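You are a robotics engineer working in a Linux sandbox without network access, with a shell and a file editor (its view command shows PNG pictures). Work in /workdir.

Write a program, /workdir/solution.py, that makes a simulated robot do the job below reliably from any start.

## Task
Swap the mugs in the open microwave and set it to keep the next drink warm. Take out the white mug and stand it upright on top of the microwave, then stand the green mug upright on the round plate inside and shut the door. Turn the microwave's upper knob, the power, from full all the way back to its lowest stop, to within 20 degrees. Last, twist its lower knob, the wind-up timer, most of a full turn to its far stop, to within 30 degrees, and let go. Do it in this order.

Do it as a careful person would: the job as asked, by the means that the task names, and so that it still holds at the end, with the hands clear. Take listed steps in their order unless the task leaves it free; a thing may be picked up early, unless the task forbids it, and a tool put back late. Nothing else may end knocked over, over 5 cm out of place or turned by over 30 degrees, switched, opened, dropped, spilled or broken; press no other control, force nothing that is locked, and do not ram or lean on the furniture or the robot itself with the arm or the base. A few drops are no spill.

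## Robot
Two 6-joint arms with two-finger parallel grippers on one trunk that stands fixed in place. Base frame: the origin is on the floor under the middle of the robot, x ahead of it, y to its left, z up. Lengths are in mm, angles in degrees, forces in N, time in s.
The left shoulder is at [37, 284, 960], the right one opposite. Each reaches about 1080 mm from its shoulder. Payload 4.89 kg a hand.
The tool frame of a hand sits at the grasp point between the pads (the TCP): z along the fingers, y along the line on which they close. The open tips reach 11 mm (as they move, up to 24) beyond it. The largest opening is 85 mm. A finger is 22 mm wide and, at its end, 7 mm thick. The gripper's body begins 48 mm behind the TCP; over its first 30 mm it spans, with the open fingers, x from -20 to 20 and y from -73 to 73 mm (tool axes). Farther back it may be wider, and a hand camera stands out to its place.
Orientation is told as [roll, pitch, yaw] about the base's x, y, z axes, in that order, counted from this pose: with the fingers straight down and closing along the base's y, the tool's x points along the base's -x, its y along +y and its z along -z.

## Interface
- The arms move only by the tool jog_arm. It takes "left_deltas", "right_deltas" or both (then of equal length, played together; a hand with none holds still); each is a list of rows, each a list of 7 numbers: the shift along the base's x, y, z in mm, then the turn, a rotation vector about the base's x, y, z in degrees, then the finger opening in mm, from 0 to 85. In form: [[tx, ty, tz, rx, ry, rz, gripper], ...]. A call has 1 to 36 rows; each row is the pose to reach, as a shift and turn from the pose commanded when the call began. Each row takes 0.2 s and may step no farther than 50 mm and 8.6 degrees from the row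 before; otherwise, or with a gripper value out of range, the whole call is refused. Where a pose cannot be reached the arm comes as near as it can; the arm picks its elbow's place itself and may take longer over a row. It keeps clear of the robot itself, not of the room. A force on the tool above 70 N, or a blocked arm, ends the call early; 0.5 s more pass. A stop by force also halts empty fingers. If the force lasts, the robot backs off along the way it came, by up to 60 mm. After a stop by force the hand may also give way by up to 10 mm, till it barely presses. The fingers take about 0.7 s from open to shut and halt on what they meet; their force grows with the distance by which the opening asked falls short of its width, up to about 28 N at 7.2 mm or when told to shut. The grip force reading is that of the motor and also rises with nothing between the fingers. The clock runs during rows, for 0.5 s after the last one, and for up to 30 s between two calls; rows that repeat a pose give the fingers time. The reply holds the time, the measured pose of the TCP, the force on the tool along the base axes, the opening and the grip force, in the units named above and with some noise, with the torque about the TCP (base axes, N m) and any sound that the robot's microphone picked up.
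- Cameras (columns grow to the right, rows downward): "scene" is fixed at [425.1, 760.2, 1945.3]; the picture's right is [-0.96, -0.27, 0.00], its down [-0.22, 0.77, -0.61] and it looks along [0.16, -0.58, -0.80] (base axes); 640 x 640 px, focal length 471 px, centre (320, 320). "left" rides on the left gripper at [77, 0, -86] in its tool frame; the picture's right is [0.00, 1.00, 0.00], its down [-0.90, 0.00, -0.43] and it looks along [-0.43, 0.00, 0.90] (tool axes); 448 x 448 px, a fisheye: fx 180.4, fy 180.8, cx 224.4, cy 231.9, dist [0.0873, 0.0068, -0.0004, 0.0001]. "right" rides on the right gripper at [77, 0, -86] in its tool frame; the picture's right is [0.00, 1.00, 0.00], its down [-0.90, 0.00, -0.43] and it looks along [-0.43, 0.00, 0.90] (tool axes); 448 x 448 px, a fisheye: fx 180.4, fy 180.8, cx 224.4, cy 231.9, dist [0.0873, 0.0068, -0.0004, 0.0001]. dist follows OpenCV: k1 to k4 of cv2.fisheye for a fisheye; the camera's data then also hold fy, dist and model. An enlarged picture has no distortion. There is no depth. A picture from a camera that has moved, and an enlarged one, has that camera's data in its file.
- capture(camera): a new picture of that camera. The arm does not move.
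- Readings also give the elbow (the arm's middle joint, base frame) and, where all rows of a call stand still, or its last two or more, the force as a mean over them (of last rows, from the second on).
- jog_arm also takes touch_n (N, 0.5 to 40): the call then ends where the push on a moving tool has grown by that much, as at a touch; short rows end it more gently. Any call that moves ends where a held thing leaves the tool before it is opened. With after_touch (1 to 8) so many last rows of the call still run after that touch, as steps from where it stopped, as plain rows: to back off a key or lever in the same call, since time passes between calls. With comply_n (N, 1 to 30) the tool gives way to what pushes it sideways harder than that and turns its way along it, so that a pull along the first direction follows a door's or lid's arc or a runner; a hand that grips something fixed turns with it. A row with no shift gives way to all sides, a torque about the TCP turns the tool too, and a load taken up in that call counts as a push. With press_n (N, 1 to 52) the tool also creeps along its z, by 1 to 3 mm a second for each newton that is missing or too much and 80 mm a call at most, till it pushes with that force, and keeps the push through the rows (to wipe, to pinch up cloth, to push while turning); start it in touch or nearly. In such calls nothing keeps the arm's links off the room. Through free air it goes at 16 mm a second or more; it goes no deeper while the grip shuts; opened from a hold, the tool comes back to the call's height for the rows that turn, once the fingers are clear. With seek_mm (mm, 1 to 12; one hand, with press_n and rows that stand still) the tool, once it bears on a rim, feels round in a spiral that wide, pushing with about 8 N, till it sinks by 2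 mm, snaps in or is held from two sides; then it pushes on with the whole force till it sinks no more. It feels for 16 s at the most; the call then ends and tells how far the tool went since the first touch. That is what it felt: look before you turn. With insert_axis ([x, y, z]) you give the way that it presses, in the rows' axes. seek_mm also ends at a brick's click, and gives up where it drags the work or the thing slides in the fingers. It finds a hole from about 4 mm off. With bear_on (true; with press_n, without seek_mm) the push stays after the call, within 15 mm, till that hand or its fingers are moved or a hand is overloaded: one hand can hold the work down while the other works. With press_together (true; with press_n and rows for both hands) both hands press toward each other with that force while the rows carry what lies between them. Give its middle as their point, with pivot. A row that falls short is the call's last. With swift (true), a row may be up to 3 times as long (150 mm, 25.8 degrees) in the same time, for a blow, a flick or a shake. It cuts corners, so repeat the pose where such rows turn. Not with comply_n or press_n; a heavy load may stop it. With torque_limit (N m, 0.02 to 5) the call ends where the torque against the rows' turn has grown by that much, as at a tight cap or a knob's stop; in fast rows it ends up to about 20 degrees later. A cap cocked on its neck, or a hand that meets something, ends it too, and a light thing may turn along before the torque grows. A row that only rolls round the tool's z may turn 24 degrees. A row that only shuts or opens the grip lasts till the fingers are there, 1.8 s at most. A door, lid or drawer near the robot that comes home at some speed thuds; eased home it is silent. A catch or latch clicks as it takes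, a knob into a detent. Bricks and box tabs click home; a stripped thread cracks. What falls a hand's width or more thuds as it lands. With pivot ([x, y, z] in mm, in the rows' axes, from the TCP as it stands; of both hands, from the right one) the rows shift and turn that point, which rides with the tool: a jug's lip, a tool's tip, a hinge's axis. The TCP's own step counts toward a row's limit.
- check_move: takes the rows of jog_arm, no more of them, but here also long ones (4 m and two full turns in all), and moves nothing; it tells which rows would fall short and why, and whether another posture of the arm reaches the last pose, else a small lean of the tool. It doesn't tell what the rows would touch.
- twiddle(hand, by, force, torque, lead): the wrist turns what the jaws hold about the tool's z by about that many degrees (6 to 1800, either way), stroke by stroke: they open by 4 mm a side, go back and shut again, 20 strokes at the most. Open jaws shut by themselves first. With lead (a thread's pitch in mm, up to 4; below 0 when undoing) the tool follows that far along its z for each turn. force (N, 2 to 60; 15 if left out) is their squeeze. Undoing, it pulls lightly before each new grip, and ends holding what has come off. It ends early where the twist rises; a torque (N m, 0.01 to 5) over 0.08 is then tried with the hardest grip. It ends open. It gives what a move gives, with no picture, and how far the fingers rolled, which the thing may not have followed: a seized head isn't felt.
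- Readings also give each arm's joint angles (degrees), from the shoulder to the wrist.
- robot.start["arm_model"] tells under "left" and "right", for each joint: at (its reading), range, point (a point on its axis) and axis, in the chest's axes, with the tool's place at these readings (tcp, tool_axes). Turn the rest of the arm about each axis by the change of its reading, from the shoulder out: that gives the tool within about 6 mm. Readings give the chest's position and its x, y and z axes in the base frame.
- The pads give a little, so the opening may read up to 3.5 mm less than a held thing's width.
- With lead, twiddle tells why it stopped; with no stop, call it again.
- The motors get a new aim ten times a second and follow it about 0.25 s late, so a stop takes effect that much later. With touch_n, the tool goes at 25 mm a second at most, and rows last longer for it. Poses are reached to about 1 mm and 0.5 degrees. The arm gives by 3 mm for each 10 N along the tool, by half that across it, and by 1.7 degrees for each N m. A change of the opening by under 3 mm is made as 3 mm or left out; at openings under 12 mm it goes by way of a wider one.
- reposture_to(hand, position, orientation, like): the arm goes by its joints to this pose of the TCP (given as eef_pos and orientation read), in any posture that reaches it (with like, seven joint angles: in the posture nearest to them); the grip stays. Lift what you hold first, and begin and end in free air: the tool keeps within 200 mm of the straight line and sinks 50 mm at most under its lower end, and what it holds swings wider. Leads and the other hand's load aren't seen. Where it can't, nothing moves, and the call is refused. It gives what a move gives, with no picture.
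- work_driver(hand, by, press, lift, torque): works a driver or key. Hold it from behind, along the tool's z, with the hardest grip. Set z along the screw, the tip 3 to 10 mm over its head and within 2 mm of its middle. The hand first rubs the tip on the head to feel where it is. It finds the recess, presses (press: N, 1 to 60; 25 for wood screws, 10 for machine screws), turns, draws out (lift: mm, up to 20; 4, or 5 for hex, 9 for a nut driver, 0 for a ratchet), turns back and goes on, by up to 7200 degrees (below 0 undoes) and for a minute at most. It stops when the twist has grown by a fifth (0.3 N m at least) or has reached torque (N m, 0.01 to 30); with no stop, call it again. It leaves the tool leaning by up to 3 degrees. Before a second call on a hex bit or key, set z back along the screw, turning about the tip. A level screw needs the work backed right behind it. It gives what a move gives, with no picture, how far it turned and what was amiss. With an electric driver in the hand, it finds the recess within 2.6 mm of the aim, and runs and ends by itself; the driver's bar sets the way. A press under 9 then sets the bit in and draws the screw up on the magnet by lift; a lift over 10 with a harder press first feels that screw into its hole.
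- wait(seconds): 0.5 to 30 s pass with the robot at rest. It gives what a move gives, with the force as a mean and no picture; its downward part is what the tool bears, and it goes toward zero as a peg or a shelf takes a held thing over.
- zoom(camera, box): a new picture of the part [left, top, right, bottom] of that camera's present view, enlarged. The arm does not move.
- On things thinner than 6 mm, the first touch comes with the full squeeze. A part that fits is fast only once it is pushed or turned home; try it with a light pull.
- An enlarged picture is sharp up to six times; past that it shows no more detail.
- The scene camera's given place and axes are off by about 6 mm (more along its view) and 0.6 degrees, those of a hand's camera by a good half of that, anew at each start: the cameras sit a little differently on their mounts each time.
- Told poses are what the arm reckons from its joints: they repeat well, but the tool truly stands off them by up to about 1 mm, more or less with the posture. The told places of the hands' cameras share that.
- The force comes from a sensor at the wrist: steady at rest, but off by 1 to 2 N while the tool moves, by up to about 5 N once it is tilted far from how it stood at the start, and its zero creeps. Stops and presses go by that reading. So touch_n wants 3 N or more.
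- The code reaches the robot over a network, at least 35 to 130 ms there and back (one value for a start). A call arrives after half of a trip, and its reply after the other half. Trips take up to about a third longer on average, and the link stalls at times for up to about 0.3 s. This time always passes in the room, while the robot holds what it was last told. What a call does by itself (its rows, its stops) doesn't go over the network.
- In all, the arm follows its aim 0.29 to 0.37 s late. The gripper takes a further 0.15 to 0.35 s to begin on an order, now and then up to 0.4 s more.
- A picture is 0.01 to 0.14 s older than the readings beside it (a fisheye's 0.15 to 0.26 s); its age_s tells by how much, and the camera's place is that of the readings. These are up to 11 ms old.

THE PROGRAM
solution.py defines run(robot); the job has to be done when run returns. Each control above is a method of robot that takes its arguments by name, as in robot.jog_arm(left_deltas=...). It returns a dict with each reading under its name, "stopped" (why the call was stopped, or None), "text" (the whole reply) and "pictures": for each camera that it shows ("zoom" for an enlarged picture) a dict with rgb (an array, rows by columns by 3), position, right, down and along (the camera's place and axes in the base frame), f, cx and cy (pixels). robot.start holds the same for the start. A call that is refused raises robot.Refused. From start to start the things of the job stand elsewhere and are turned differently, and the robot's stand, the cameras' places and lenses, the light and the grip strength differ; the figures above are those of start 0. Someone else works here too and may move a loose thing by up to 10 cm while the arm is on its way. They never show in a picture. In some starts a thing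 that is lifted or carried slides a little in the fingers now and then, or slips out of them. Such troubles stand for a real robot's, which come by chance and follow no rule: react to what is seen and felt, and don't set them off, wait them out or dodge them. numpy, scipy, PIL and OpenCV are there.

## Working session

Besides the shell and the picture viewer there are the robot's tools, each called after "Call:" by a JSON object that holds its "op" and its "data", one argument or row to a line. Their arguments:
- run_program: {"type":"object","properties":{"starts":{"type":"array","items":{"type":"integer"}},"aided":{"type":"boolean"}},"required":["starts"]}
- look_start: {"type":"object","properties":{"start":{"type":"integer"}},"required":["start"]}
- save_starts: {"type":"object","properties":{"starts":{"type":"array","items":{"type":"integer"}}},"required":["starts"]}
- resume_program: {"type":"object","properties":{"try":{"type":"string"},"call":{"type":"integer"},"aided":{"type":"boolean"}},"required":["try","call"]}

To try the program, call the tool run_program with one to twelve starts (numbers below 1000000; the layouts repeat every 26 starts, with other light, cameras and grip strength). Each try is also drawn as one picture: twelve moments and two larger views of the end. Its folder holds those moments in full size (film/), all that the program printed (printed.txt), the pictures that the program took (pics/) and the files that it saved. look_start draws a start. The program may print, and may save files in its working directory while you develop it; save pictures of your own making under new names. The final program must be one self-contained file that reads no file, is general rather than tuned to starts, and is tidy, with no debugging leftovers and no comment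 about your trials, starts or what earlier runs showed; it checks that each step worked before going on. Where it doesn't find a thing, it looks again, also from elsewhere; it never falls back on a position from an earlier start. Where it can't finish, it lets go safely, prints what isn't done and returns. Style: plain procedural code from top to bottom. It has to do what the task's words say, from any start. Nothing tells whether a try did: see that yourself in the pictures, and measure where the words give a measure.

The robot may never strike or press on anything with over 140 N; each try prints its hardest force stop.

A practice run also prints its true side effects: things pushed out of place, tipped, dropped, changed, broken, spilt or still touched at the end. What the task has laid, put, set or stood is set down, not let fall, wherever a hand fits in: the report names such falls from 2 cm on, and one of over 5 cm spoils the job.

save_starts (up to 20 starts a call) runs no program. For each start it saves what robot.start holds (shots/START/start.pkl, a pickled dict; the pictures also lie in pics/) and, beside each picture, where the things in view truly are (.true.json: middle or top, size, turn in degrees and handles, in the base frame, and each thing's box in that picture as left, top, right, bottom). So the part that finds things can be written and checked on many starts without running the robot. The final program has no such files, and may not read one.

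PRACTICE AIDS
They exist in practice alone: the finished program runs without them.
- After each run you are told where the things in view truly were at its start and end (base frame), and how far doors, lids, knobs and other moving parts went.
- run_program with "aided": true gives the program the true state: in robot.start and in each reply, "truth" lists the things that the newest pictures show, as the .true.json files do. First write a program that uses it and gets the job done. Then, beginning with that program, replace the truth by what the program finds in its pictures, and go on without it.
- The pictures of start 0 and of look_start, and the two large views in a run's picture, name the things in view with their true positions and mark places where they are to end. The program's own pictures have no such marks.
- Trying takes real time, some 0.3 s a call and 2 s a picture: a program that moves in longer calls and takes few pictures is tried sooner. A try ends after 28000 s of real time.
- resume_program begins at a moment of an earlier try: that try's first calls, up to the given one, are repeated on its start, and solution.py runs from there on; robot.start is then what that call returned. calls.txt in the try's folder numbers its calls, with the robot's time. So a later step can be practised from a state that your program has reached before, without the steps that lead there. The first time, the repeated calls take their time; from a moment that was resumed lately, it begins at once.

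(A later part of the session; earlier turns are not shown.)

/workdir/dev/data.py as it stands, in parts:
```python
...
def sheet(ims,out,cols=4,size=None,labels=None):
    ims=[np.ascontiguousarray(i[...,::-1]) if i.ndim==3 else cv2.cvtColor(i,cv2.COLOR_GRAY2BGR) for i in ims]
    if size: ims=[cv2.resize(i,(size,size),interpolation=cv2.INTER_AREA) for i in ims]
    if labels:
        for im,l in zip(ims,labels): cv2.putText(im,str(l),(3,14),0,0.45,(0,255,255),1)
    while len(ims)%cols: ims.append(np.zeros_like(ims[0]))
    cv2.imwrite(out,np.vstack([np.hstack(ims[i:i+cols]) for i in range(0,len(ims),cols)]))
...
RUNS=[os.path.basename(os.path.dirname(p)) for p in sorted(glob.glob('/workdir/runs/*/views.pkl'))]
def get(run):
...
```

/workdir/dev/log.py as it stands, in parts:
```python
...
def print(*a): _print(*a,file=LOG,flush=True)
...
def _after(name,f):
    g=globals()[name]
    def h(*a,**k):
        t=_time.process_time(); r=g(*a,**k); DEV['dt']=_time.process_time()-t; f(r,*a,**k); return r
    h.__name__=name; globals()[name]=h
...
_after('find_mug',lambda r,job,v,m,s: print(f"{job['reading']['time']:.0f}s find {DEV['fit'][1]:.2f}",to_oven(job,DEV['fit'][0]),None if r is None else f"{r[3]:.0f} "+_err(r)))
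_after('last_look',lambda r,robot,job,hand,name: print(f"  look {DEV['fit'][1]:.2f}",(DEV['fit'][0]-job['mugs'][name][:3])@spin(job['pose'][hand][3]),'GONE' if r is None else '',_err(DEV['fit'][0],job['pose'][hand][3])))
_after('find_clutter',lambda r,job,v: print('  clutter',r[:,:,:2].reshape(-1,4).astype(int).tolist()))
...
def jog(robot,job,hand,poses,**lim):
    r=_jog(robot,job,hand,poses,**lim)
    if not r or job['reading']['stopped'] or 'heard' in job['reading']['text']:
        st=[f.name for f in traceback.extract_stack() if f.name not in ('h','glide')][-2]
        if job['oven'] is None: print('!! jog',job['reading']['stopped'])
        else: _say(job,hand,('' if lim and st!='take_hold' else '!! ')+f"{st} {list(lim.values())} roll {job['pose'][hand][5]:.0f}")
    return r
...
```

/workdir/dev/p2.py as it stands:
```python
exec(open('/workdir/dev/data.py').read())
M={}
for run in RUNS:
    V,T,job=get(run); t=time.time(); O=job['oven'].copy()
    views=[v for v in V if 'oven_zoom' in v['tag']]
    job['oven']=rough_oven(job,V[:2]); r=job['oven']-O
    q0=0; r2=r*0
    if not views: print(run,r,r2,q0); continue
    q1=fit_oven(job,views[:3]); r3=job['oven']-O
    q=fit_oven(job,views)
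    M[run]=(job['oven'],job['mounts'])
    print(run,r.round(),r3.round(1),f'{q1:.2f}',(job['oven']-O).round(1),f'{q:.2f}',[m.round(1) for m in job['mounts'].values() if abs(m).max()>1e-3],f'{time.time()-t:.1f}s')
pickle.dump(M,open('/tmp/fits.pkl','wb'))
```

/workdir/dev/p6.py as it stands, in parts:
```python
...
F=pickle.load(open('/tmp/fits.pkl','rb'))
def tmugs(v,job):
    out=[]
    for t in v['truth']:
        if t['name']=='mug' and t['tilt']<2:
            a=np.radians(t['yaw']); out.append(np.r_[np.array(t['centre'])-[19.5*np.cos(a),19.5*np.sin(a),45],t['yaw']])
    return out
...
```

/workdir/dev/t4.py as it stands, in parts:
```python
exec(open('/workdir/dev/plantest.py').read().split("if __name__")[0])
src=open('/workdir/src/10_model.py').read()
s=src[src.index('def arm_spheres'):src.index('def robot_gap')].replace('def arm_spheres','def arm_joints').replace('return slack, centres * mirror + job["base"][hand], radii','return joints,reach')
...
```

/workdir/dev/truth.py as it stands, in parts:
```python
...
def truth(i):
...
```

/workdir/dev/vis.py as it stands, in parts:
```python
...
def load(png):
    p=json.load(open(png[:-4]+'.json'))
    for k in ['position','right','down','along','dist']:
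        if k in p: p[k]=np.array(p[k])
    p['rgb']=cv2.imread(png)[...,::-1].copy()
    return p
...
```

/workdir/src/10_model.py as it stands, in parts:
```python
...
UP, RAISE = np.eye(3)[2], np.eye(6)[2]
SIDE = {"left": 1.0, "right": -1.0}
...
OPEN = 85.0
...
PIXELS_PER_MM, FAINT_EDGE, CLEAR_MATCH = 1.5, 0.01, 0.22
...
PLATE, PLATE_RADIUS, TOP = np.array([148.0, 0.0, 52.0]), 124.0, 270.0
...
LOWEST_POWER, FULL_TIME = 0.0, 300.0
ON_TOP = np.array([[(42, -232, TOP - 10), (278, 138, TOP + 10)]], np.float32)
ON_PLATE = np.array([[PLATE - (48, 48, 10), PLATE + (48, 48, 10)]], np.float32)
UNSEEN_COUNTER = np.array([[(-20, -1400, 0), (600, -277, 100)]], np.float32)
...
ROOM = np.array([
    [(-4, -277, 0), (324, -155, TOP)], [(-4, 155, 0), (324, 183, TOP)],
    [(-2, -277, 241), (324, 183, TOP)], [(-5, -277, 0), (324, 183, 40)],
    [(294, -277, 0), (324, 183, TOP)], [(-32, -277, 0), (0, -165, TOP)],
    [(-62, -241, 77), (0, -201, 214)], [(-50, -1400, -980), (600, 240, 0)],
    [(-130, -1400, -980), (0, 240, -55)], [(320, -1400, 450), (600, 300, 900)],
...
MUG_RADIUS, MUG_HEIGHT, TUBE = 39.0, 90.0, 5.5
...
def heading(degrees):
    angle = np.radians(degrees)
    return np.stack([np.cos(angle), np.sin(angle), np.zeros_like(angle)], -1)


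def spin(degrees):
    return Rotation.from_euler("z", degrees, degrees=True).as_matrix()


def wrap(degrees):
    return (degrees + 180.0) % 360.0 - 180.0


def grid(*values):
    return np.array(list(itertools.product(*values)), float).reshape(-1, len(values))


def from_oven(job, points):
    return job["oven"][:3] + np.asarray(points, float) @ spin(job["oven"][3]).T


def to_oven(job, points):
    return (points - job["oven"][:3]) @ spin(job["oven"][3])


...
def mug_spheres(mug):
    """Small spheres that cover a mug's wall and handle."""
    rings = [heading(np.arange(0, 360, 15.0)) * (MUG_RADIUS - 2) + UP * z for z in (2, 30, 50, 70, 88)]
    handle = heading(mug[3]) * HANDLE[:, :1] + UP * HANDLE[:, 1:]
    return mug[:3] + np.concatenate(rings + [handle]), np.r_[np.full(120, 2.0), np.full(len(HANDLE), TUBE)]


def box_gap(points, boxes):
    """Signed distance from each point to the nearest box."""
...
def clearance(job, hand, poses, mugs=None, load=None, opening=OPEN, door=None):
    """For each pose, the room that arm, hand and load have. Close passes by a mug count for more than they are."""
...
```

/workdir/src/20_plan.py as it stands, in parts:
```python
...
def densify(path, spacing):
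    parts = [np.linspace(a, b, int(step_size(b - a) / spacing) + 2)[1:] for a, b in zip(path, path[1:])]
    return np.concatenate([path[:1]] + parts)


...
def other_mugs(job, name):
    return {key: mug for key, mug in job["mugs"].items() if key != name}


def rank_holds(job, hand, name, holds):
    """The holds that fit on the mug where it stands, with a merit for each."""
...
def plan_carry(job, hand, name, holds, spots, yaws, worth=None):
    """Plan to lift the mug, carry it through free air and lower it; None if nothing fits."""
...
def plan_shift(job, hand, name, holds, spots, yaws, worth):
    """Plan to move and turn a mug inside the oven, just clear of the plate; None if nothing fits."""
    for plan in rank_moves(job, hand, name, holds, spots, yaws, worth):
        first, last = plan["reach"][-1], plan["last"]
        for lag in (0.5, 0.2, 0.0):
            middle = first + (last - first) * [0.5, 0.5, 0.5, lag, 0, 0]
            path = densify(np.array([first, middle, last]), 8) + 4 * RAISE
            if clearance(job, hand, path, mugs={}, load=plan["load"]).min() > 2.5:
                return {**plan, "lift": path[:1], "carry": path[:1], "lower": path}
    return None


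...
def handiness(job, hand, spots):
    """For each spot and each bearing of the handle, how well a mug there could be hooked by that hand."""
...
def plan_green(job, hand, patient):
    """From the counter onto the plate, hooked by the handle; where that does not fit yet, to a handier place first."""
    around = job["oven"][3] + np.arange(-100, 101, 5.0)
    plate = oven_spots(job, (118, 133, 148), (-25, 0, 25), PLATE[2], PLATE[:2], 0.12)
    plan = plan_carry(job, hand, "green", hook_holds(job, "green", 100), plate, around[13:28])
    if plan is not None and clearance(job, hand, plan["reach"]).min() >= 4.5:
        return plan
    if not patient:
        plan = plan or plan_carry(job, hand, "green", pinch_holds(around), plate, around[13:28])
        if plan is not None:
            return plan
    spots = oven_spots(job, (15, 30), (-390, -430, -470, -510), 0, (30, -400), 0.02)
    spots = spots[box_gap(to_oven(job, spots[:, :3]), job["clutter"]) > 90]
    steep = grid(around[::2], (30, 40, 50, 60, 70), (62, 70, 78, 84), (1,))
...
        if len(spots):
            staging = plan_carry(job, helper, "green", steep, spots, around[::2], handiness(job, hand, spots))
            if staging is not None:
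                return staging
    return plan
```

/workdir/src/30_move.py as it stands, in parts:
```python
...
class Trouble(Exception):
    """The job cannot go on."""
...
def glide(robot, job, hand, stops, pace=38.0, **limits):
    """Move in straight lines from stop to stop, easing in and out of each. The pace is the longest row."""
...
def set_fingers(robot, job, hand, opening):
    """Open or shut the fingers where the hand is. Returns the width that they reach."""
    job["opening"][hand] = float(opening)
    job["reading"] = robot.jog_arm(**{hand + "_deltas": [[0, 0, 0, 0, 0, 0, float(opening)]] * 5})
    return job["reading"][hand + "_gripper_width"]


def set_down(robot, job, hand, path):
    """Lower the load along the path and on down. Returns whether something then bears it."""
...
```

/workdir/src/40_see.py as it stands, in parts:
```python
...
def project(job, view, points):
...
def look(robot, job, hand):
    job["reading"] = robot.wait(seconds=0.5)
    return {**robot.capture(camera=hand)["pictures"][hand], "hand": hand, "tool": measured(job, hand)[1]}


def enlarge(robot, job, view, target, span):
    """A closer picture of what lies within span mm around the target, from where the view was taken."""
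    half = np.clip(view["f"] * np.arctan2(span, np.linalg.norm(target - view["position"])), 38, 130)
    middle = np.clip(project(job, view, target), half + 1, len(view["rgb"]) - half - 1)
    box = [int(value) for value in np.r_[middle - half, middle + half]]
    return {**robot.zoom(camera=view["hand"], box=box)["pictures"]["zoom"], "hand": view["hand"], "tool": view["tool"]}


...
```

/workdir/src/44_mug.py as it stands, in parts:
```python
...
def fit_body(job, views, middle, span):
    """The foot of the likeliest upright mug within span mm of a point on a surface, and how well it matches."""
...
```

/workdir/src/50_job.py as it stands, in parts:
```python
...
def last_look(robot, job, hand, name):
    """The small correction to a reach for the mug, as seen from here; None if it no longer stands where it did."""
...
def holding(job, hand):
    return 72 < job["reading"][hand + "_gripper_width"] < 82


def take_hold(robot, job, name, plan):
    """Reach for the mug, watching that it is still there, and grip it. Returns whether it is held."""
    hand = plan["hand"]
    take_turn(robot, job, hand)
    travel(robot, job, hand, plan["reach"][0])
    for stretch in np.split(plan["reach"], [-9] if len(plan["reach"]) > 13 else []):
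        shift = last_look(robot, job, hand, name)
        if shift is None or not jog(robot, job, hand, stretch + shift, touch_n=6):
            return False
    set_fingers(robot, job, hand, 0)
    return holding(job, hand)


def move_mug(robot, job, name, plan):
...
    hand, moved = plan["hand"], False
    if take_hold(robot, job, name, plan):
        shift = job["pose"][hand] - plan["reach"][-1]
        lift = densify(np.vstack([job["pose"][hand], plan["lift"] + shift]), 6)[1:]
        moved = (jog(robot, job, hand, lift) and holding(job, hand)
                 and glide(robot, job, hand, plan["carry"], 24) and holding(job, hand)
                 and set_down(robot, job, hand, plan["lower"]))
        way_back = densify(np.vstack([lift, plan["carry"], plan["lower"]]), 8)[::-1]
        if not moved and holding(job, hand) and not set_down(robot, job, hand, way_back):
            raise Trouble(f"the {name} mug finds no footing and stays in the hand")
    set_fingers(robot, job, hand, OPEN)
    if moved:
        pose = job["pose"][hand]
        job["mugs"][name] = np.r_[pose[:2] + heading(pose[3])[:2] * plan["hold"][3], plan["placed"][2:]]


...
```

```bash
cd /workdir; for r in 023_start31 023_start26; do cut -c1-170 runs/$r/log.txt; echo; done
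```

```text
rough [ 586.7 -251.9  981.3   -0.5] err [ 0.7  1.1  1.3 -0.5]
fit 0.97 [ 585.8 -250.3  980.8   -0. ] err [-0.2  2.7  0.8 -0. ] {'right': array([-3.1,  0. ,  4.8, -0.1,  0.1,  0. ])}
40s find 0.54 [161.3 -56.8  52.5] -148 err [0.7 1.3 0.8] -2 tilt 0.0
plan ('right', [-24.0, 14.0, 90.0, 9.0], [76.0, 0.0, 52.0], -112, 15) 1s
  look 0.35 [-3.9  0.4 -1.4]  err [-3.7  1.8 -0.6] 0 tilt 0.0
  look 0.23 [-2.5  1.1 -0.8]  err [-2.4  2.6  0. ] 0 tilt 0.0
57s right hold True [151.4 -51.5 141.8] F [4.0, 5.4, 3.8] w 78.8  
     mug rel [ 13.1   0.  -90.6] handle -122 tilt 0.0
68s right set_down [5] roll 0 [ 66.8  -1.5 142.1] F [5.4, 3.1, 2.3] w 78.8 stopped in row 35 (right hand): the force on the t 
69s right down True [ 66.7  -1.5 142.1] F [6.2, 3.1, 5.2] w 78.8  
     mug rel [ 12.6   0.5 -90.9] handle -122 tilt 0.0
82s find 0.55 [79.6  2.9 51.9] -111 err [0.7 1.3 0.8] -1 tilt 0.0
plan ('right', [-13.0, 19.0, 46.0, 1.0], [70.0, -47.0, 270.0], -110, 9) 1s
  look 0.34 [-5.7 -0.  -2.8]  err [-5.3  1.3 -2. ] 0 tilt 0.0
93s right hold True [75.   4.5 98.3] F [3.9, 5.0, 3.5] w 77.5  
     mug rel [  4.6   0.3 -47.1] handle -96 tilt 0.0
107s right set_down [5] roll 0 [ 65.1 -46.2 326.5] F [4.1, 5.1, 1.0] w 78.0 stopped in row 5 (right hand): the force on the to 
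108s right down True [ 64.7 -46.1 326.3] F [4.2, 5.1, 5.0] w 78.0  
     mug rel [  6.9   0.3 -57.1] handle -97 tilt 0.0
121s find 0.52 [ 72.1 -47.1 269.1] -108 err [0.5 1.1 0.8] 1 tilt 0.0
141s find 0.61 [ 216.4 -357.1    1.5] -54 err [1.3 0.6 0.8] 1 tilt 0.0
  clutter [[26, -936, 170, -804], [94, -716, 202, -624], [174, -980, 418, -728]]
plan ('right', [90.0, 70.0, 62.0, 1.0], [15.0, -390.0, 0.0], -64, 10) 0s
  look 0.51 [-0.6  0.7  0.8]  err [-0.1 -0.5  1.6] 0 tilt 0.0
153s right hold True [ 216.1 -358.9   62.2] F [1.1, -2.5, -0.6] w 78.8  
     mug rel [  1.2   1.  -63. ] handle -145 tilt 0.0
163s right set_down [5] roll 0 [  15.  -391.1   62.5] F [1.1, -1.1, -2.4] w 78.8 stopped in row 10 (right hand): the force on the t 
165s right down True [  14.8 -391.1   62.5] F [0.4, -1.5, -0.8] w 78.8  
     mug rel [  0.9   0.9 -63.3] handle -145 tilt 0.0
186s find 0.53 [  14.8 -389.7    2. ] -64 err [0.8 0.4 0.8] 0 tilt 0.0
  clutter [[26, -936, 174, -804], [94, -720, 198, -624], [174, -980, 418, -728]]
plan ('right', [33.0, 26.0, 44.0, 1.0], [133.0, 0.0, 52.0], -88, 9) 1s
  look 0.50 [-4.1  0.9 -0.6]  err [-3.3  0.8  0.2] 0 tilt 0.0
198s right hold True [  10.6 -390.9   44.4] F [4.2, -0.6, 0.9] w 77.2  
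     mug rel [  3.6   1.  -45.2] handle -98 tilt 0.0
223s right set_down [5] roll 0 [132.4  -1.1 100.8] F [4.0, 2.7, -1.4] w 76.5 stopped in row 18 (right hand): the force on the t 
225s right down True [132.1  -0.4 101.2] F [6.0, 1.5, 4.1] w 76.5  
     mug rel [  5.2   0.3 -49. ] handle -103 tilt 2.0
238s find 0.60 [138.1   1.9  52.6] -90 err [-0.2  1.1  0.8] 3 tilt 0.0
swing right 8.0
285s right shut_door [40] roll 0 [ -57.2 -130.8  267.6] F [-4.1, 1.2, 1.2] w 0.0  ['heard: click']
292s right shut_door [4] roll 0 [ -57.3 -131.   266.6] F [2.4, 2.9, 2.6] w 0.0 stopped in row 21 (right hand): the force on the t 
pointer 180.0 []
316s right work_knob [4] roll 0 [ -77.3 -221.   194.1] F [4.1, 3.7, 3.1] w 26.5 stopped in row 7 (right hand): the force on the to 
324s right work_knob [0.25] roll -147 [ -79.3 -222.1  193.6] F [5.4, -3.3, 3.1] w 8.8  ['heard: click, click']
344s right work_knob [0.25] roll -0 [ -79.2 -222.7  193.6] F [2.4, 4.3, 4.7] w 9.2 stopped in row 15 (right hand): the torque grew by ['heard: click']
pointer 0.0 []
pointer -4.0 []
372s right work_knob [4] roll -4 [ -77.4 -221.8   97.1] F [4.1, 3.8, 3.5] w 25.5 stopped in row 8 (right hand): the force on the to 
406s right work_knob [0.25] roll 120 [ -79.1 -223.1   96.2] F [5.0, 3.9, 4.2] w 8.8 stopped in row 31 (right hand): the torque grew by 
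pointer 298.0 []

rough [686.5 248.  972.5  -0.3] err [ 0.5  1.  -7.5 -0.3]
fit 0.96 [685.2 247.9 980.4  -0.1] err [-0.8  0.9  0.4 -0.1] {'left': array([-2.4,  0.3,  0.5, -0. , -0.1,  0. ])}
41s find 0.66 [121.5  -4.5  52.3] 38 err [1.4 0.5 0.4] 2 tilt 0.0
plan ('left', [16.0, 25.0, 62.0, 2.0], [76.0, 0.0, 52.0], 58, 9) 1s
  look 0.50 [-7.4  1.2  0.3]  err [-5.9  1.3  0.6] 0 tilt 0.0
53s left hold True [117.1  -6.  114.7] F [0.6, -1.0, 0.6] w 78.3  
     mug rel [  3.1   0.1 -63.1] handle 20 tilt 0.0
62s left set_down [5] roll 0 [ 74.3  -1.4 114.9] F [1.8, -0.8, 1.4] w 78.3 stopped in row 22 (left hand): the force on the to 
63s left down True [ 74.3  -1.4 114.9] F [2.3, -0.6, 4.3] w 78.3  
     mug rel [  3.   -0.3 -63.3] handle 20 tilt 0.0
76s find 0.57 [78.8  2.  52.7] 56 err [1.9 1.8 0.4] -0 tilt 0.0
plan ('left', [16.0, 28.0, 62.0, 2.0], [76.0, 0.0, 52.0], 80, 9) 1s
  look 0.51 [-1.7  0.4  1.9]  err [0.7 1.6 2.3] 0 tilt 0.0
88s left hold True [ 75.4   0.6 113.4] F [0.0, -2.0, 0.5] w 78.9  
     mug rel [  1.6   0.1 -61.8] handle 40 tilt 0.0
97s left set_down [5] roll 0 [ 74.4  -0.8 115. ] F [1.4, -1.9, 1.0] w 78.9 stopped in row 26 (left hand): the force on the to 
99s left down True [ 74.4  -0.8 115.1] F [1.9, -0.4, 3.6] w 78.9  
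     mug rel [  1.8  -0.5 -63.5] handle 42 tilt 0.0
111s find 0.58 [75.1  1.1 53.2] 81 err [-1.   1.1  0.4] -1 tilt 0.0
plan ('left', [16.0, 28.0, 62.0, 9.0], [76.0, 0.0, 52.0], 105, 8) 1s
  look 0.49 [-0.  -0.1  1.9]  err [-0.7  1.3  2.3] 0 tilt 0.0
122s left hold True [ 66.5  -1.6 114.7] F [1.6, -0.8, 3.4] w 78.9  
     mug rel [  9.7  -1.1 -63.1] handle 66 tilt 0.0
132s left set_down [5] roll 0 [ 69.5  -6.1 114.6] F [1.6, -0.8, 1.1] w 78.9 stopped in row 26 (left hand): the force on the to 
133s left down True [ 69.4  -6.1 114.6] F [1.9, -0.6, 4.3] w 78.9  
     mug rel [  9.6  -0.6 -63. ] handle 66 tilt 0.0
146s find 0.54 [76.3  0.6 53.3] 105 err [-0.9  1.1  0.4] -1 tilt 0.0
plan ('left', [15.0, 19.0, 48.0, 1.0], [70.0, -47.0, 270.0], 102, 9) 1s
  look 0.34 [-5.4 -0.9 -0.5]  err [-6.   0.4 -0.1] 0 tilt 0.0
158s left hold True [ 71.9  -2.6 100.1] F [0.4, -1.3, 0.4] w 78.3  
     mug rel [  6.   -0.5 -48.5] handle 90 tilt 0.0
173s left set_down [5] roll 0 [ 68.1 -46.9 326.1] F [0.3, -2.0, 0.4] w 78.3 stopped in row 6 (left hand): the force on the too 
174s left down True [ 68.6 -46.9 326.1] F [1.2, -1.4, 3.0] w 78.3  
     mug rel [  5.   -0.5 -56.5] handle 95 tilt 0.0
188s find 0.61 [ 69.2 -42.7 271.2] 108 err [-2.7  0.6  0.4] 0 tilt 0.0
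fit 0.96 [686.6 248.  980.9  -0.1] err [ 0.6  1.   0.9 -0.1] {'left': array([-4.4,  0.6,  1.2,  0. ,  0. , -0. ]), 'right': array([ 1.1,  0.7,  6.6, -0.1, -0. ,  0.1])}
234s find 0.52 [ 144.4 -548.7    1.5] 45 err [0.8 0.8 0.9] 0 tilt 0.0
  clutter [[26, -932, 170, -804], [94, -716, 202, -624], [174, -976, 418, -724]]
plan ('right', [-100.0, 70.0, 62.0, 1.0], [15.0, -430.0, 0.0], 75, 9) 0s
  look 0.46 [0.5 0.4 0.4]  err [-0.4  1.1  1.2] 0 tilt 0.0
250s right hold True [ 144.8 -548.    61.8] F [1.2, 0.5, -1.0] w 78.9  
     mug rel [  1.7  -0.9 -62.7] handle 145 tilt 0.0
260s right set_down [5] roll 0 [  15.5 -429.5   61.8] F [1.0, 0.6, -3.1] w 78.9 stopped in row 10 (right hand): the force on the t 
262s right down True [  15.1 -429.1   61.8] F [1.9, -1.3, -1.0] w 78.9  
     mug rel [  1.8  -0.4 -62.7] handle 146 tilt 0.0
287s find 0.57 [  16.1 -429.3    1.3] 76 err [0.6 1.6 0.9] 0 tilt 0.0
  clutter [[26, -932, 170, -804], [94, -716, 202, -624], [174, -976, 418, -724]]
plan ('left', [-18.0, 26.0, 44.0, 1.0], [133.0, 0.0, 52.0], 109, 9) 1s
  look 0.39 [-2.1 -1.7  1.5]  err [-1.9 -0.   2.4] 0 tilt 0.0
309s left hold True [  13.2 -429.6   43.5] F [2.2, -2.9, 0.8] w 78.0  
     mug rel [  2.6  -0.6 -44.4] handle 94 tilt 0.0
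331s left set_down [5] roll 0 [125.1  -3.5 112.2] F [2.5, -0.9, -2.5] w 77.7 stopped in row 15 (left hand): the force on the to 
332s left down True [124.6  -3.8 112.5] F [2.2, -0.3, 2.2] w 77.7  
     mug rel [  4.9  -0.1 -56.4] handle 99 tilt 8.0
345s find 0.55 [106.9   5.7  52.5] 126 err [-0.2  1.1  0.9] -1 tilt 0.0
swing left 8.0
392s left shut_door [40] roll 0 [ -58.3 -130.8  267.1] F [-8.6, 0.5, -0.1] w 0.0  ['heard: click']
398s left shut_door [4] roll 0 [ -58.4 -131.1  266.4] F [0.7, -1.4, -0.1] w 0.0 stopped in row 21 (left hand): the force on the to 
pointer 180.0 []
422s right work_knob [4] roll 0 [ -77.8 -220.6  194.7] F [-1.6, -1.5, 0.2] w 26.4 stopped in row 7 (right hand): the force on the to 
430s right work_knob [0.25] roll -147 [ -79.9 -221.9  193.5] F [-3.1, -9.4, 0.1] w 8.7  ['heard: click, click']
450s right work_knob [0.25] roll 0 [ -79.9 -222.5  194.6] F [0.1, -0.8, 0.2] w 8.7 stopped in row 15 (right hand): the torque grew by ['heard: click']
pointer 0.0 []
pointer 0.0 []
470s right work_knob [4] roll 0 [ -77.7 -220.9   96.9] F [-1.5, -0.5, 0.2] w 26.4 stopped in row 7 (right hand): the force on the to 
505s right work_knob [0.25] roll 120 [ -79.2 -223.    96.4] F [-0.2, -0.4, 0.1] w 8.7 stopped in row 31 (right hand): the torque grew by 
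pointer 298.0 []
```

View /workdir/runs/023_start31/film.png

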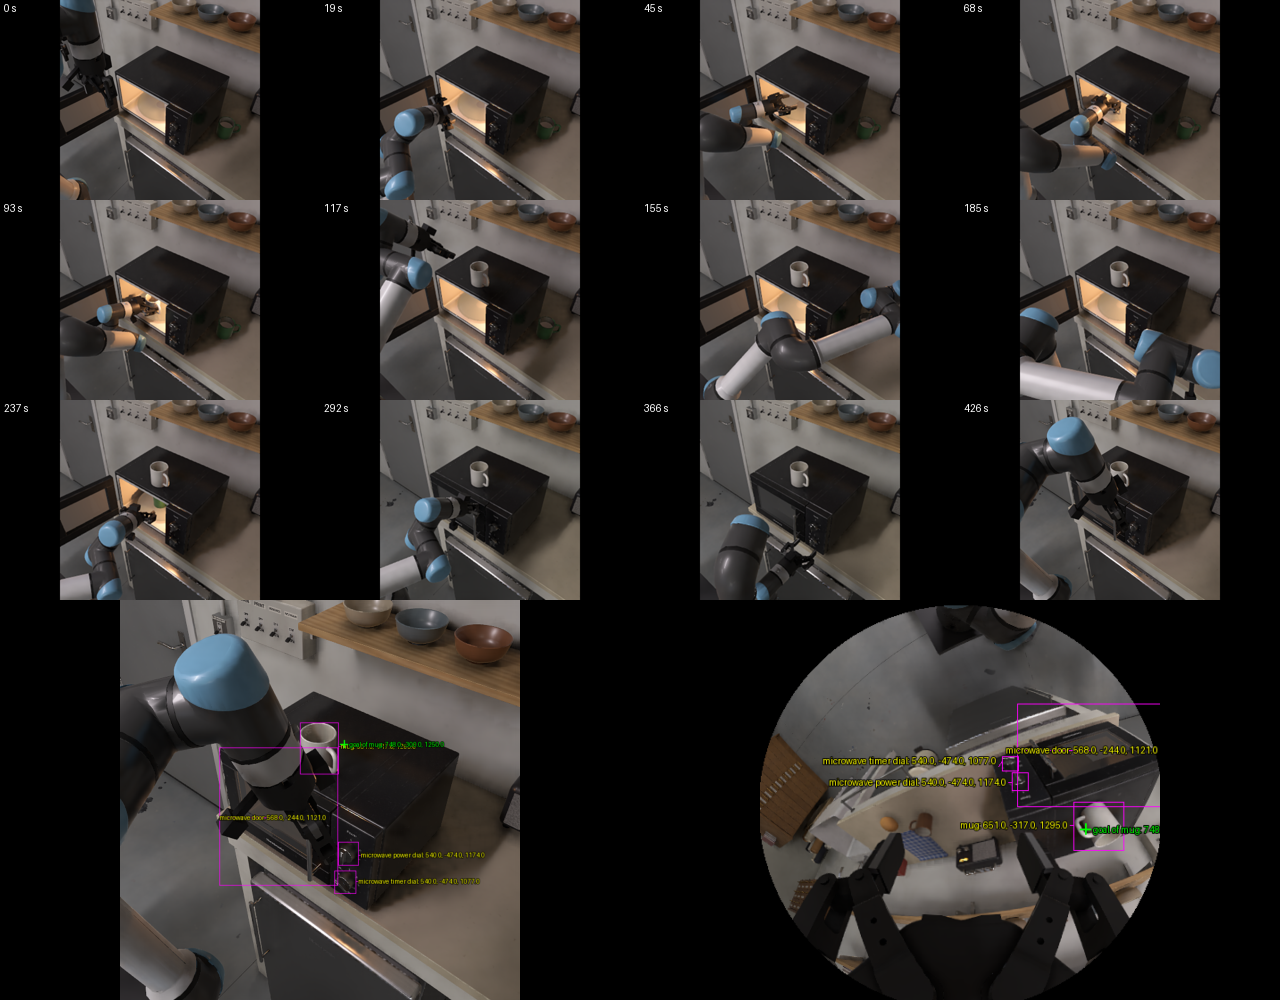

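```bash
cd /workdir; export OMP_NUM_THREADS=1 OPENBLAS_NUM_THREADS=1; python - <<'E'
import json,glob
print([t for t in json.load(open(glob.glob('shots/0/pics/*scene*.true.json')[0])) if 'top' in t['name'] or 'plate' in t['name']] if glob.glob('shots/0/pics/*scene*.true.json') else glob.glob('shots/0/*'))
E
python dev/p2.py | tail -3 | cut -c1-200
cat > dev/p14.py <<'E'
exec(open('/workdir/dev/p6.py').read().split("if __name__")[0])
rng=np.random.default_rng(0); TR=[];FA=[]; ims=[];lab=[]
for run in RUNS:
    if run not in F or run[:3] in ('013','019','020'): continue
    V,T,job=get(run); O=job['oven'].copy(); job['oven'],job['mounts']=F[run]
    for v in V:
        if v['tag'][-1]!='enlarge' or not ('see_again' in v['tag'] or 'last_look' in v['tag'] or 'still_there' in v['tag']) or not v['truth']: continue
        ms=tmugs(v,job)
        if not ms or (run=='018_start10' and v['n']>19): continue
        m=min(ms,key=lambda m:np.linalg.norm(project(job,v,m[:3]+45*UP)-224))[:3]+job['oven'][:3]-O[:3]
        if np.linalg.norm(project(job,v,m+45*UP)-224)>200: continue
        d=m-v['position']; S=spin(np.degrees(np.arctan2(d[1],d[0])))
        f,s=fit_body(job,[v],m,18); TR.append(np.r_[(f-m)@S,s])
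        if s<0.33: ims.append(v['rgb']); lab.append(f"{run[4:]} {v['n']} {s:.2f} {TR[-1][:3].round()}")
        for k in range(6):
            sh=heading(rng.uniform(0,360))*rng.uniform(20,100); f,s=fit_body(job,[v],m+sh,18); FA.append(np.r_[(f-m-sh)@S,s,np.linalg.norm(sh)])
TR=np.array(TR);FA=np.array(FA); print(len(TR),'true',np.percentile(TR,[0,2,50,98,100],axis=0))
for th in (0.1,0.15,0.2):
    ok=(FA[:,3]>th)&(abs(FA[:,0])<13)&(abs(FA[:,1])<6); print(th,ok.mean(),FA[ok].round(2).tolist()[:8])
sheet(ims[:8],'/tmp/a.png',4,400,lab)
E
python dev/p14.py
```

```text
021_start37 [ 5. -5. -4. -1.] [ 0.5 -0.8  1.5 -0.2] 0.98 [ 0.5 -0.8  1.5 -0.2] 0.98 [array([ 0.2,  2.7, -1.7, -0.1, -0. , -0.1])] 0.7s
023_start26 [ 0.5   1.02 -7.46 -0.26] [ 0.  0. -0. -0.] 0
023_start31 [ 0.7   1.08  1.32 -0.52] [ 0.  0.  0. -0.] 0
92 true [[-5.66 -4.38 -2.7   0.29]
 [-4.65 -3.17 -0.96  0.35]
 [-2.09 -0.74  1.26  0.5 ]
 [ 1.29  1.99  2.41  0.77]
 [ 1.44  3.15  2.72  0.81]]
0.1 0.07971014492753623 [[-1.84, 5.83, -0.89, 0.31, 59.79], [0.28, -1.23, 1.31, 0.2, 78.56], [12.39, -3.23, -0.71, 0.2, 92.8], [1.4, 5.1, -0.1, 0.17, 85.82], [11.56, 4.82, -0.64, 0.2, 86.38], [-7.03, -4.9, 0.24, 0.2, 27.11], [6.96, 1.99, -0.56, 0.12, 81.81], [0.19, -1.47, 2.13, 0.15, 66.8]]
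0.15 0.04528985507246377 [[-1.84, 5.83, -0.89, 0.31, 59.79], [0.28, -1.23, 1.31, 0.2, 78.56], [12.39, -3.23, -0.71, 0.2, 92.8], [1.4, 5.1, -0.1, 0.17, 85.82], [11.56, 4.82, -0.64, 0.2, 86.38], [-7.03, -4.9, 0.24, 0.2, 27.11], [-7.66, -0.69, 1.69, 0.25, 69.14], [-2.45, -0.92, -0.63, 0.29, 35.64]]
0.2 0.02355072463768116 [[-1.84, 5.83, -0.89, 0.31, 59.79], [12.39, -3.23, -0.71, 0.2, 92.8], [11.56, 4.82, -0.64, 0.2, 86.38], [-7.03, -4.9, 0.24, 0.2, 27.11], [-7.66, -0.69, 1.69, 0.25, 69.14], [-2.45, -0.92, -0.63, 0.29, 35.64], [-10.98, -0.36, 1.49, 0.32, 25.71], [11.21, -5.84, 2.35, 0.21, 39.49]]Traceback (most recent call last):
  File "<stdin>", line 2, in <module>
TypeError: string indices must be integers, not 'str'
```

View /tmp/a.png

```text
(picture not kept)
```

```bash
cd /workdir; export OMP_NUM_THREADS=1 OPENBLAS_NUM_THREADS=1
sed -i "s/if 'oven_zoom' in v\['tag'\]\]/if 'oven_zoom' in v['tag'] or ('calibrate' in v['tag'] and 'enlarge' in v['tag'])]/" dev/p2.py; python dev/p2.py | tail -2 | cut -c1-200
python - <<'E'
s=open('/workdir/dev/p14.py').read()
s=s.replace("f,s=fit_body(job,[v],m,18); TR.append(np.r_[(f-m)@S,s])","f,s=fit_body(job,[v],m,3); TR.append(np.r_[(f-m)@S,s,s/fit_body(job,[v],m,75)[1]])")
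s=s.replace("f,s=fit_body(job,[v],m+sh,18); FA.append(np.r_[(f-m-sh)@S,s,np.linalg.norm(sh)])","f,s=fit_body(job,[v],m+sh,3); FA.append(np.r_[(f-m-sh)@S,s,s/fit_body(job,[v],m+sh,75)[1] if s>0.1 else 0,np.linalg.norm(sh)])")
s=s.replace("ok=(FA[:,3]>th)&(abs(FA[:,0])<13)&(abs(FA[:,1])<6)","ok=(FA[:,3]>th)&(FA[:,4]>0.7)")
s=s.replace("if s<0.33","if s<0.33 or TR[-1][4]<0.85")
open('/workdir/dev/p14.py','w').write(s)
import json,glob
d=json.load(open(glob.glob('/workdir/shots/0/pics/*scene*.true.json')[0]))
print(str(d)[:900])
E
python dev/p14.py
```

```text
023_start26 [ 0.  1. -7. -0.] [-0.8  0.9  0.4 -0.1] 0.97 [ 0.7  1.   0.9 -0.1] 0.97 [array([-4.5,  0.7,  1.2,  0. ,  0. , -0. ]), array([ 1.1,  0.7,  6.6, -0.1, -0.1,  0.1])] 1.0s
023_start31 [ 1.  1.  1. -1.] [-0.3  2.7  0.8 -0. ] 0.97 [-0.3  2.7  0.8 -0. ] 0.97 [array([-3.1, -0. ,  4.8, -0.1,  0.1,  0. ])] 0.9s
{'time_s': 0.0, 'things': [{'name': 'mug', 'centre': [821.0, 254.0, 1077.0], 'size': [117.0, 78.0, 90.0], 'yaw': 36.0, 'tilt': 0, 'foot_top_z': [1032.0, 1122.0], 'handles': [[863.0, 284.0, 1083.0]]}, {'name': 'microwave top', 'top': [848.0, 200.0, 1250.0], 'size': [440.0, 305.0], 'yaw': -90.0}, {'name': 'mug', 'centre': [843.0, -288.0, 1025.0], 'size': [117.0, 78.0, 90.0], 'yaw': 45.0, 'tilt': 0, 'foot_top_z': [980.0, 1070.0], 'handles': [[879.0, -251.0, 1031.0]], 'box': [263, 190, 298, 218]}, {'name': 'microwave door', 'centre': [482.0, 444.0, 1121.0], 'handles': [[349.0, 520.0, 1121.0]], 'moves': 'turns', 'axis': [0.0, 0.0, -1.0], 'pivot': [654.0, 428.0, 1115.0], 'now': 100.0, 'shut_open': [0.0, 100.0], 'box': [241, 382, 444, 540]}, {'name': 'microwave power dial', 'centre': [640.0, 26.0, 1174.0], 'handles': [[640.0, 26.0, 1174.0]], 'moves': 'turns', 'axis': [1.0, 0.0, 0.0], 'pivot': [
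103 true [[-5.66 -4.38 -3.44  0.22  1.  ]
 [-4.92 -3.03 -1.33  0.31  1.  ]
 [-2.12 -0.65  1.24  0.49  1.  ]
 [ 1.28  1.98  2.46  0.77  1.  ]
 [ 1.44  3.15  2.72  0.81  1.  ]]
0.1 0.022653721682847898 [[5.41, 5.01, 3.01, 0.35, 0.85, 21.28], [1.14, 5.0, -0.15, 0.17, 0.91, 85.82], [6.09, -5.83, -0.26, 0.12, 0.74, 89.05], [7.1, 1.9, -0.71, 0.12, 1.0, 81.81], [-11.02, -0.39, 1.49, 0.32, 0.77, 25.71], [-1.88, -1.6, -0.31, 0.31, 0.8, 56.71], [8.08, 3.67, -0.24, 0.12, 0.76, 88.83], [5.87, -2.16, 0.02, 0.12, 0.91, 87.5]]
0.15 0.016181229773462782 [[5.41, 5.01, 3.01, 0.35, 0.85, 21.28], [1.14, 5.0, -0.15, 0.17, 0.91, 85.82], [-11.02, -0.39, 1.49, 0.32, 0.77, 25.71], [-1.88, -1.6, -0.31, 0.31, 0.8, 56.71], [-6.27, 5.09, -0.32, 0.51, 0.84, 26.83], [-3.64, 6.77, 1.44, 0.23, 0.76, 26.16], [-8.14, -3.65, -3.39, 0.27, 0.88, 23.68], [-8.68, 3.6, 0.55, 0.34, 0.78, 21.72]]
0.2 0.012944983818770227 [[5.41, 5.01, 3.01, 0.35, 0.85, 21.28], [-11.02, -0.39, 1.49, 0.32, 0.77, 25.71], [-1.88, -1.6, -0.31, 0.31, 0.8, 56.71], [-6.27, 5.09, -0.32, 0.51, 0.84, 26.83], [-3.64, 6.77, 1.44, 0.23, 0.76, 26.16], [-8.14, -3.65, -3.39, 0.27, 0.88, 23.68], [-8.68, 3.6, 0.55, 0.34, 0.78, 21.72], [-1.05, -7.19, -0.75, 0.3, 0.86, 28.53]]
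```

```bash
cd /workdir; export OMP_NUM_THREADS=1 OPENBLAS_NUM_THREADS=1; cat > dev/sub.py <<'E'
def sub(f,*pairs):
    f='/workdir/'+f; s=open(f).read()
    for a,b in pairs:
        assert s.count(a)==1,(f,a,s.count(a))
        s=s.replace(a,b)
    open(f,'w').write(s)
def func(f,name,new):
    f='/workdir/'+f; s=open(f).read(); a=s.index(f'def {name}('); b=s.find('\n\n\n',a); b=len(s.rstrip('\n')) if b<0 else b
    open(f,'w').write(s[:a]+new.strip('\n')+s[b:])
E
python - <<'E'
exec(open('dev/sub.py').read())
sub('src/10_model.py',("(42, -232, TOP - 10), (278, 138, TOP + 10)","(50, -225, TOP - 10), (272, 130, TOP + 10)"))
func('src/50_job.py','last_look','''
def still_there(robot, job, hand, name):
    """Whether the mug, seen from here, still stands where it was found."""
    known = job["mugs"][name][:3]
    view = enlarge(robot, job, look(robot, job, hand), known + MUG_HEIGHT / 2 * UP, 100)
    foot, match = fit_body(job, [view], known, 75)
    return match > 0.7 * CLEAR_MATCH and np.linalg.norm(foot - known) < 12
''')
sub('src/50_job.py',('''        shift = last_look(robot, job, hand, name)
        if shift is None or not jog(robot, job, hand, stretch + shift, touch_n=6):
''','''        if not (still_there(robot, job, hand, name) and jog(robot, job, hand, stretch, touch_n=6)):
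'''))
func('src/50_job.py','move_mug','''
def release(robot, job, hand, level):
    """Open the hand and sink it to the level, so that a mug that has slid down does not stay hanging on a finger."""
    set_fingers(robot, job, hand, OPEN)
    pose = job["pose"][hand]
    jog(robot, job, hand, densify(np.array([pose, pose + (level - pose[2]) * RAISE]), 2), touch_n=6)


def move_mug(robot, job, name, plan):
    """Carry out a plan; where the way is barred, put the mug back. The hand ends open."""
    hand = plan["hand"]
    lift = densify(np.vstack([plan["reach"][-1], plan["lift"]]), 6)
    if not take_hold(robot, job, name, plan):
        set_fingers(robot, job, hand, OPEN)
    elif (jog(robot, job, hand, lift[1:]) and holding(job, hand) and glide(robot, job, hand, plan["carry"], 24)
          and holding(job, hand) and set_down(robot, job, hand, plan["lower"])):
        release(robot, job, hand, plan["last"][2])
        job["mugs"][name] = plan["placed"] + np.r_[(job["pose"][hand] - plan["last"])[:2], 0, 0]
    elif not holding(job, hand):
        set_fingers(robot, job, hand, OPEN)
    elif set_down(robot, job, hand, densify(np.vstack([lift, plan["carry"], plan["lower"]]), 8)[::-1]):
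        release(robot, job, hand, lift[0, 2])
    else:
        raise Trouble(f"the {name} mug finds no footing and stays in the hand")
''')
sub('src/20_plan.py',('''    """Plan to move and turn a mug inside the oven, just clear of the plate; None if nothing fits."""''','''    """Plan to move and turn a mug just clear of the surface that it stands on; None if nothing fits."""'''),
 ('path, mugs={}, load=plan["load"])','path, mugs=other_mugs(job, name), load=plan["load"])'),
 ('''    for helper in sorted(job["mounts"], key=lambda arm: np.linalg.norm(job["base"][arm] - job["mugs"]["green"][:3])):
        if len(spots):
            staging = plan_carry(job, helper, "green", steep, spots, around[::2], handiness(job, hand, spots))
            if staging is not None:
                return staging
''','''    helpers = sorted(job["mounts"], key=lambda arm: np.linalg.norm(job["base"][arm] - job["mugs"]["green"][:3]))
    for helper, planner in itertools.product(helpers if len(spots) else [], (plan_shift, plan_carry)):
        staging = planner(job, helper, "green", steep, spots, around[::2], handiness(job, hand, spots))
        if staging is not None:
            return staging
'''))
sub('dev/log.py',("_after('last_look'","_after('still_there'"),("'GONE' if r is None else ''","'' if r else 'GONE'"))
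E
cat > dev/mc.py <<'E'
import sys,time,glob; sys.path.insert(0,'/workdir/dev')
from truth import truth
for f in sorted(glob.glob('/workdir/src/*.py')): exec(open(f).read())
CL=np.array([[(26,-936,0),(174,-804,100)],[(94,-720,0),(202,-622,100)],[(174,-980,0),(418,-724,100)]],np.float32)
def mkjob(i):
    T=truth(i); O=T['O']; hand='left' if O[1]>50 else 'right'
    return T,{'hand':hand,'mounts':{hand:0,'right':0},'parking':{h:np.r_[350,550*SIDE[h],1450,25*SIDE[h],70,0] for h in SIDE},'oven':np.r_[O,0.],'door':100.,'base':{'left':np.array([60,420,960.]),'right':np.array([60,-420,960.])},'clutter':CL,'mugs':{}}
def sim(job,name,rng):
    out=[]; goal=ON_TOP if name=='white' else ON_PLATE
    for k in range(11):
        plan=(plan_white if name=='white' else plan_green)(job,job['hand'],k<6)
        if plan is None:
            out.append('NONE')
            if k>6: break
            job['mugs'][name]=job['mugs'][name]+rng.normal(size=4)*[.7,.7,0,1]
            continue
        hk=abs(abs(wrap(job['mugs'][name][3]-plan['hold'][0]))-94)<14 and plan['hold'][2]<=48
        out.append(('hook' if hk else 'shift' if len(plan['lift'])==1 else 'pinch')+f"{plan['hand'][0]}{clearance(job,plan['hand'],plan['reach']).min():.0f}")
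        job['mugs'][name]=plan['placed']+rng.normal(size=4)*[1.5,1.5,0,1.5]
        if box_gap(to_oven(job,job['mugs'][name][None,:3]),goal)[0]<0: return True,out
    return False,out
if __name__=='__main__':
  for seed in range(int(sys.argv[2]),int(sys.argv[3])):
    rng=np.random.default_rng(seed); i=seed%26; T,job=mkjob(i); name=sys.argv[1]; t=time.time()
    if name=='green': job['mugs']['white']=np.r_[from_oven(job,[70,-47,270]),100]
    else: job['clutter']=UNSEEN_COUNTER
    while True:
        m=T[name].copy(); m[:3]=to_oven(job,m[:3]); m[2]=52 if name=='white' else 0
        if seed>=26: m[:3]+=heading(rng.uniform(0,360))*rng.uniform(30,100); m[3]+=rng.uniform(-40,40)
        P=mug_spheres(m)[0]
        if name=='white' and (np.hypot(m[0]-148,m[1])>85 or box_gap(P,ROOM).min()<6): continue
        if name=='green' and (m[0]<-10 or m[0]>380 or box_gap(P[P[:,2]>10],np.r_[ROOM,CL]).min()<4): continue
        break
    job['mugs'][name]=np.r_[from_oven(job,m[:3]),m[3]]
    ok,out=sim(job,name,rng)
    print(seed,i,name,job['oven'][:2].round(),m[[0,1,3]].round(),'OK' if ok else 'FAIL',' '.join(out),f'{time.time()-t:.0f}s',flush=True)
E
(timeout 560 python dev/mc.py white 0 130 > /tmp/o1 & timeout 560 python dev/mc.py green 0 130 > /tmp/o2; wait); wc -l /tmp/o1 /tmp/o2; grep -h "FAIL\|NONE\|pinch" /tmp/o1 /tmp/o2 | cut -c1-190; for f in /tmp/o1 /tmp/o2; do sed 's/.*OK//; s/[0-9]//g' $f | sort | uniq -c | sort -rn | head -8; done
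```

```text
  14 /tmp/o1
 130 /tmp/o2
 144 total
63 11 green [ 635. -103.] [ 245. -568. -105.] OK pinchr7 hookr5 5s
85 7 green [736. 497.] [ 316. -520.  164.] FAIL NONE NONE NONE NONE NONE NONE NONE NONE 1s
126 22 green [736. 397.] [ 298. -364.  -82.] FAIL NONE NONE NONE NONE NONE NONE NONE NONE 1s
      5  shiftl shiftl hookl s
      3  shiftr hookr s
      2  shiftl shiftl shiftl hookl s
      2  shiftl hookl s
      2  hookl s
    105  shiftr hookl s
     14  shiftr hookr s
      4  shiftl hookl s
      4  hookl s
      1  pinchr hookr s
      1   green [. .] [ . -.  .] FAIL NONE NONE NONE NONE NONE NONE NONE NONE s
      1   green [. .] [ . -.  -.] FAIL NONE NONE NONE NONE NONE NONE NONE NONE s
```

```bash
cd /workdir; export OMP_NUM_THREADS=1 OPENBLAS_NUM_THREADS=1; sed -i "s/        P=mug_spheres(m)\[0\]/        else: break\n        P=mug_spheres(m)[0]/" dev/mc.py
cat > /tmp/k.py <<'E'
import sys; sys.argv=['x']; exec(open('/workdir/dev/mc.py').read().split("if __name__")[0])
for i,m in ((7,(316,-520,164)),(22,(298,-364,-82))):
    T,job=mkjob(i); job['mugs']={'white':np.r_[from_oven(job,[70,-47,270]),100],'green':np.r_[from_oven(job,[m[0],m[1],0]),m[2]]}
    for hand in SIDE:
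        H=grid(np.arange(-100,101,5),(15,20,25,30,40,50,60,70),(62,70,78,84,90),(1,9,15))
        h,me=rank_holds(job,hand,'green',H); print(i,hand,len(h),h[np.argsort(-me)[:5]].astype(int).tolist())
E
python /tmp/k.py & timeout 500 python dev/mc.py white 0 130 > /tmp/o1; wait; wc -l /tmp/o1; grep -h "FAIL\|NONE\|pinch" /tmp/o1 | cut -c1-190; sed 's/.*OK//; s/[0-9]//g' /tmp/o1 | sort | uniq -c | sort -rn | head -12
```

```text
7 left 0 []
7 right 0 []
22 left 0 []
22 right 5 [[10, 25, 90, 15], [5, 20, 90, 15], [5, 20, 84, 15], [10, 30, 90, 15], [5, 25, 84, 15]]
130 /tmp/o1
70 18 white [536. 297.] [ 228.    5. -141.] FAIL NONE NONE NONE NONE NONE NONE NONE NONE 2s
80 2 white [686. 247.] [150. -84. 190.] OK NONE NONE NONE NONE NONE shiftl3 pinchl10 7s
98 20 white [536. 297.] [229.  18. -57.] FAIL NONE NONE NONE NONE NONE NONE NONE NONE 1s
115 11 white [ 635. -103.] [203. -57.   1.] FAIL NONE NONE NONE NONE NONE NONE NONE NONE 1s
120 16 white [686. 247.] [ 215.  -42. -109.] FAIL NONE NONE NONE NONE NONE NONE NONE NONE 5s
     47  shiftl hookl s
     29  shiftl shiftl hookl s
     19  shiftl shiftl shiftl hookl s
     16  hookl s
     14  shiftr hookr s
      1  NONE NONE NONE NONE NONE shiftl pinchl s
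      1   white [. .] [.  . -.] FAIL NONE NONE NONE NONE NONE NONE NONE NONE s
      1   white [. .] [ .  -. -.] FAIL NONE NONE NONE NONE NONE NONE NONE NONE s
      1   white [. .] [ .    . -.] FAIL NONE NONE NONE NONE NONE NONE NONE NONE s
      1   white [ . -.] [. -.   .] FAIL NONE NONE NONE NONE NONE NONE NONE NONE s
```

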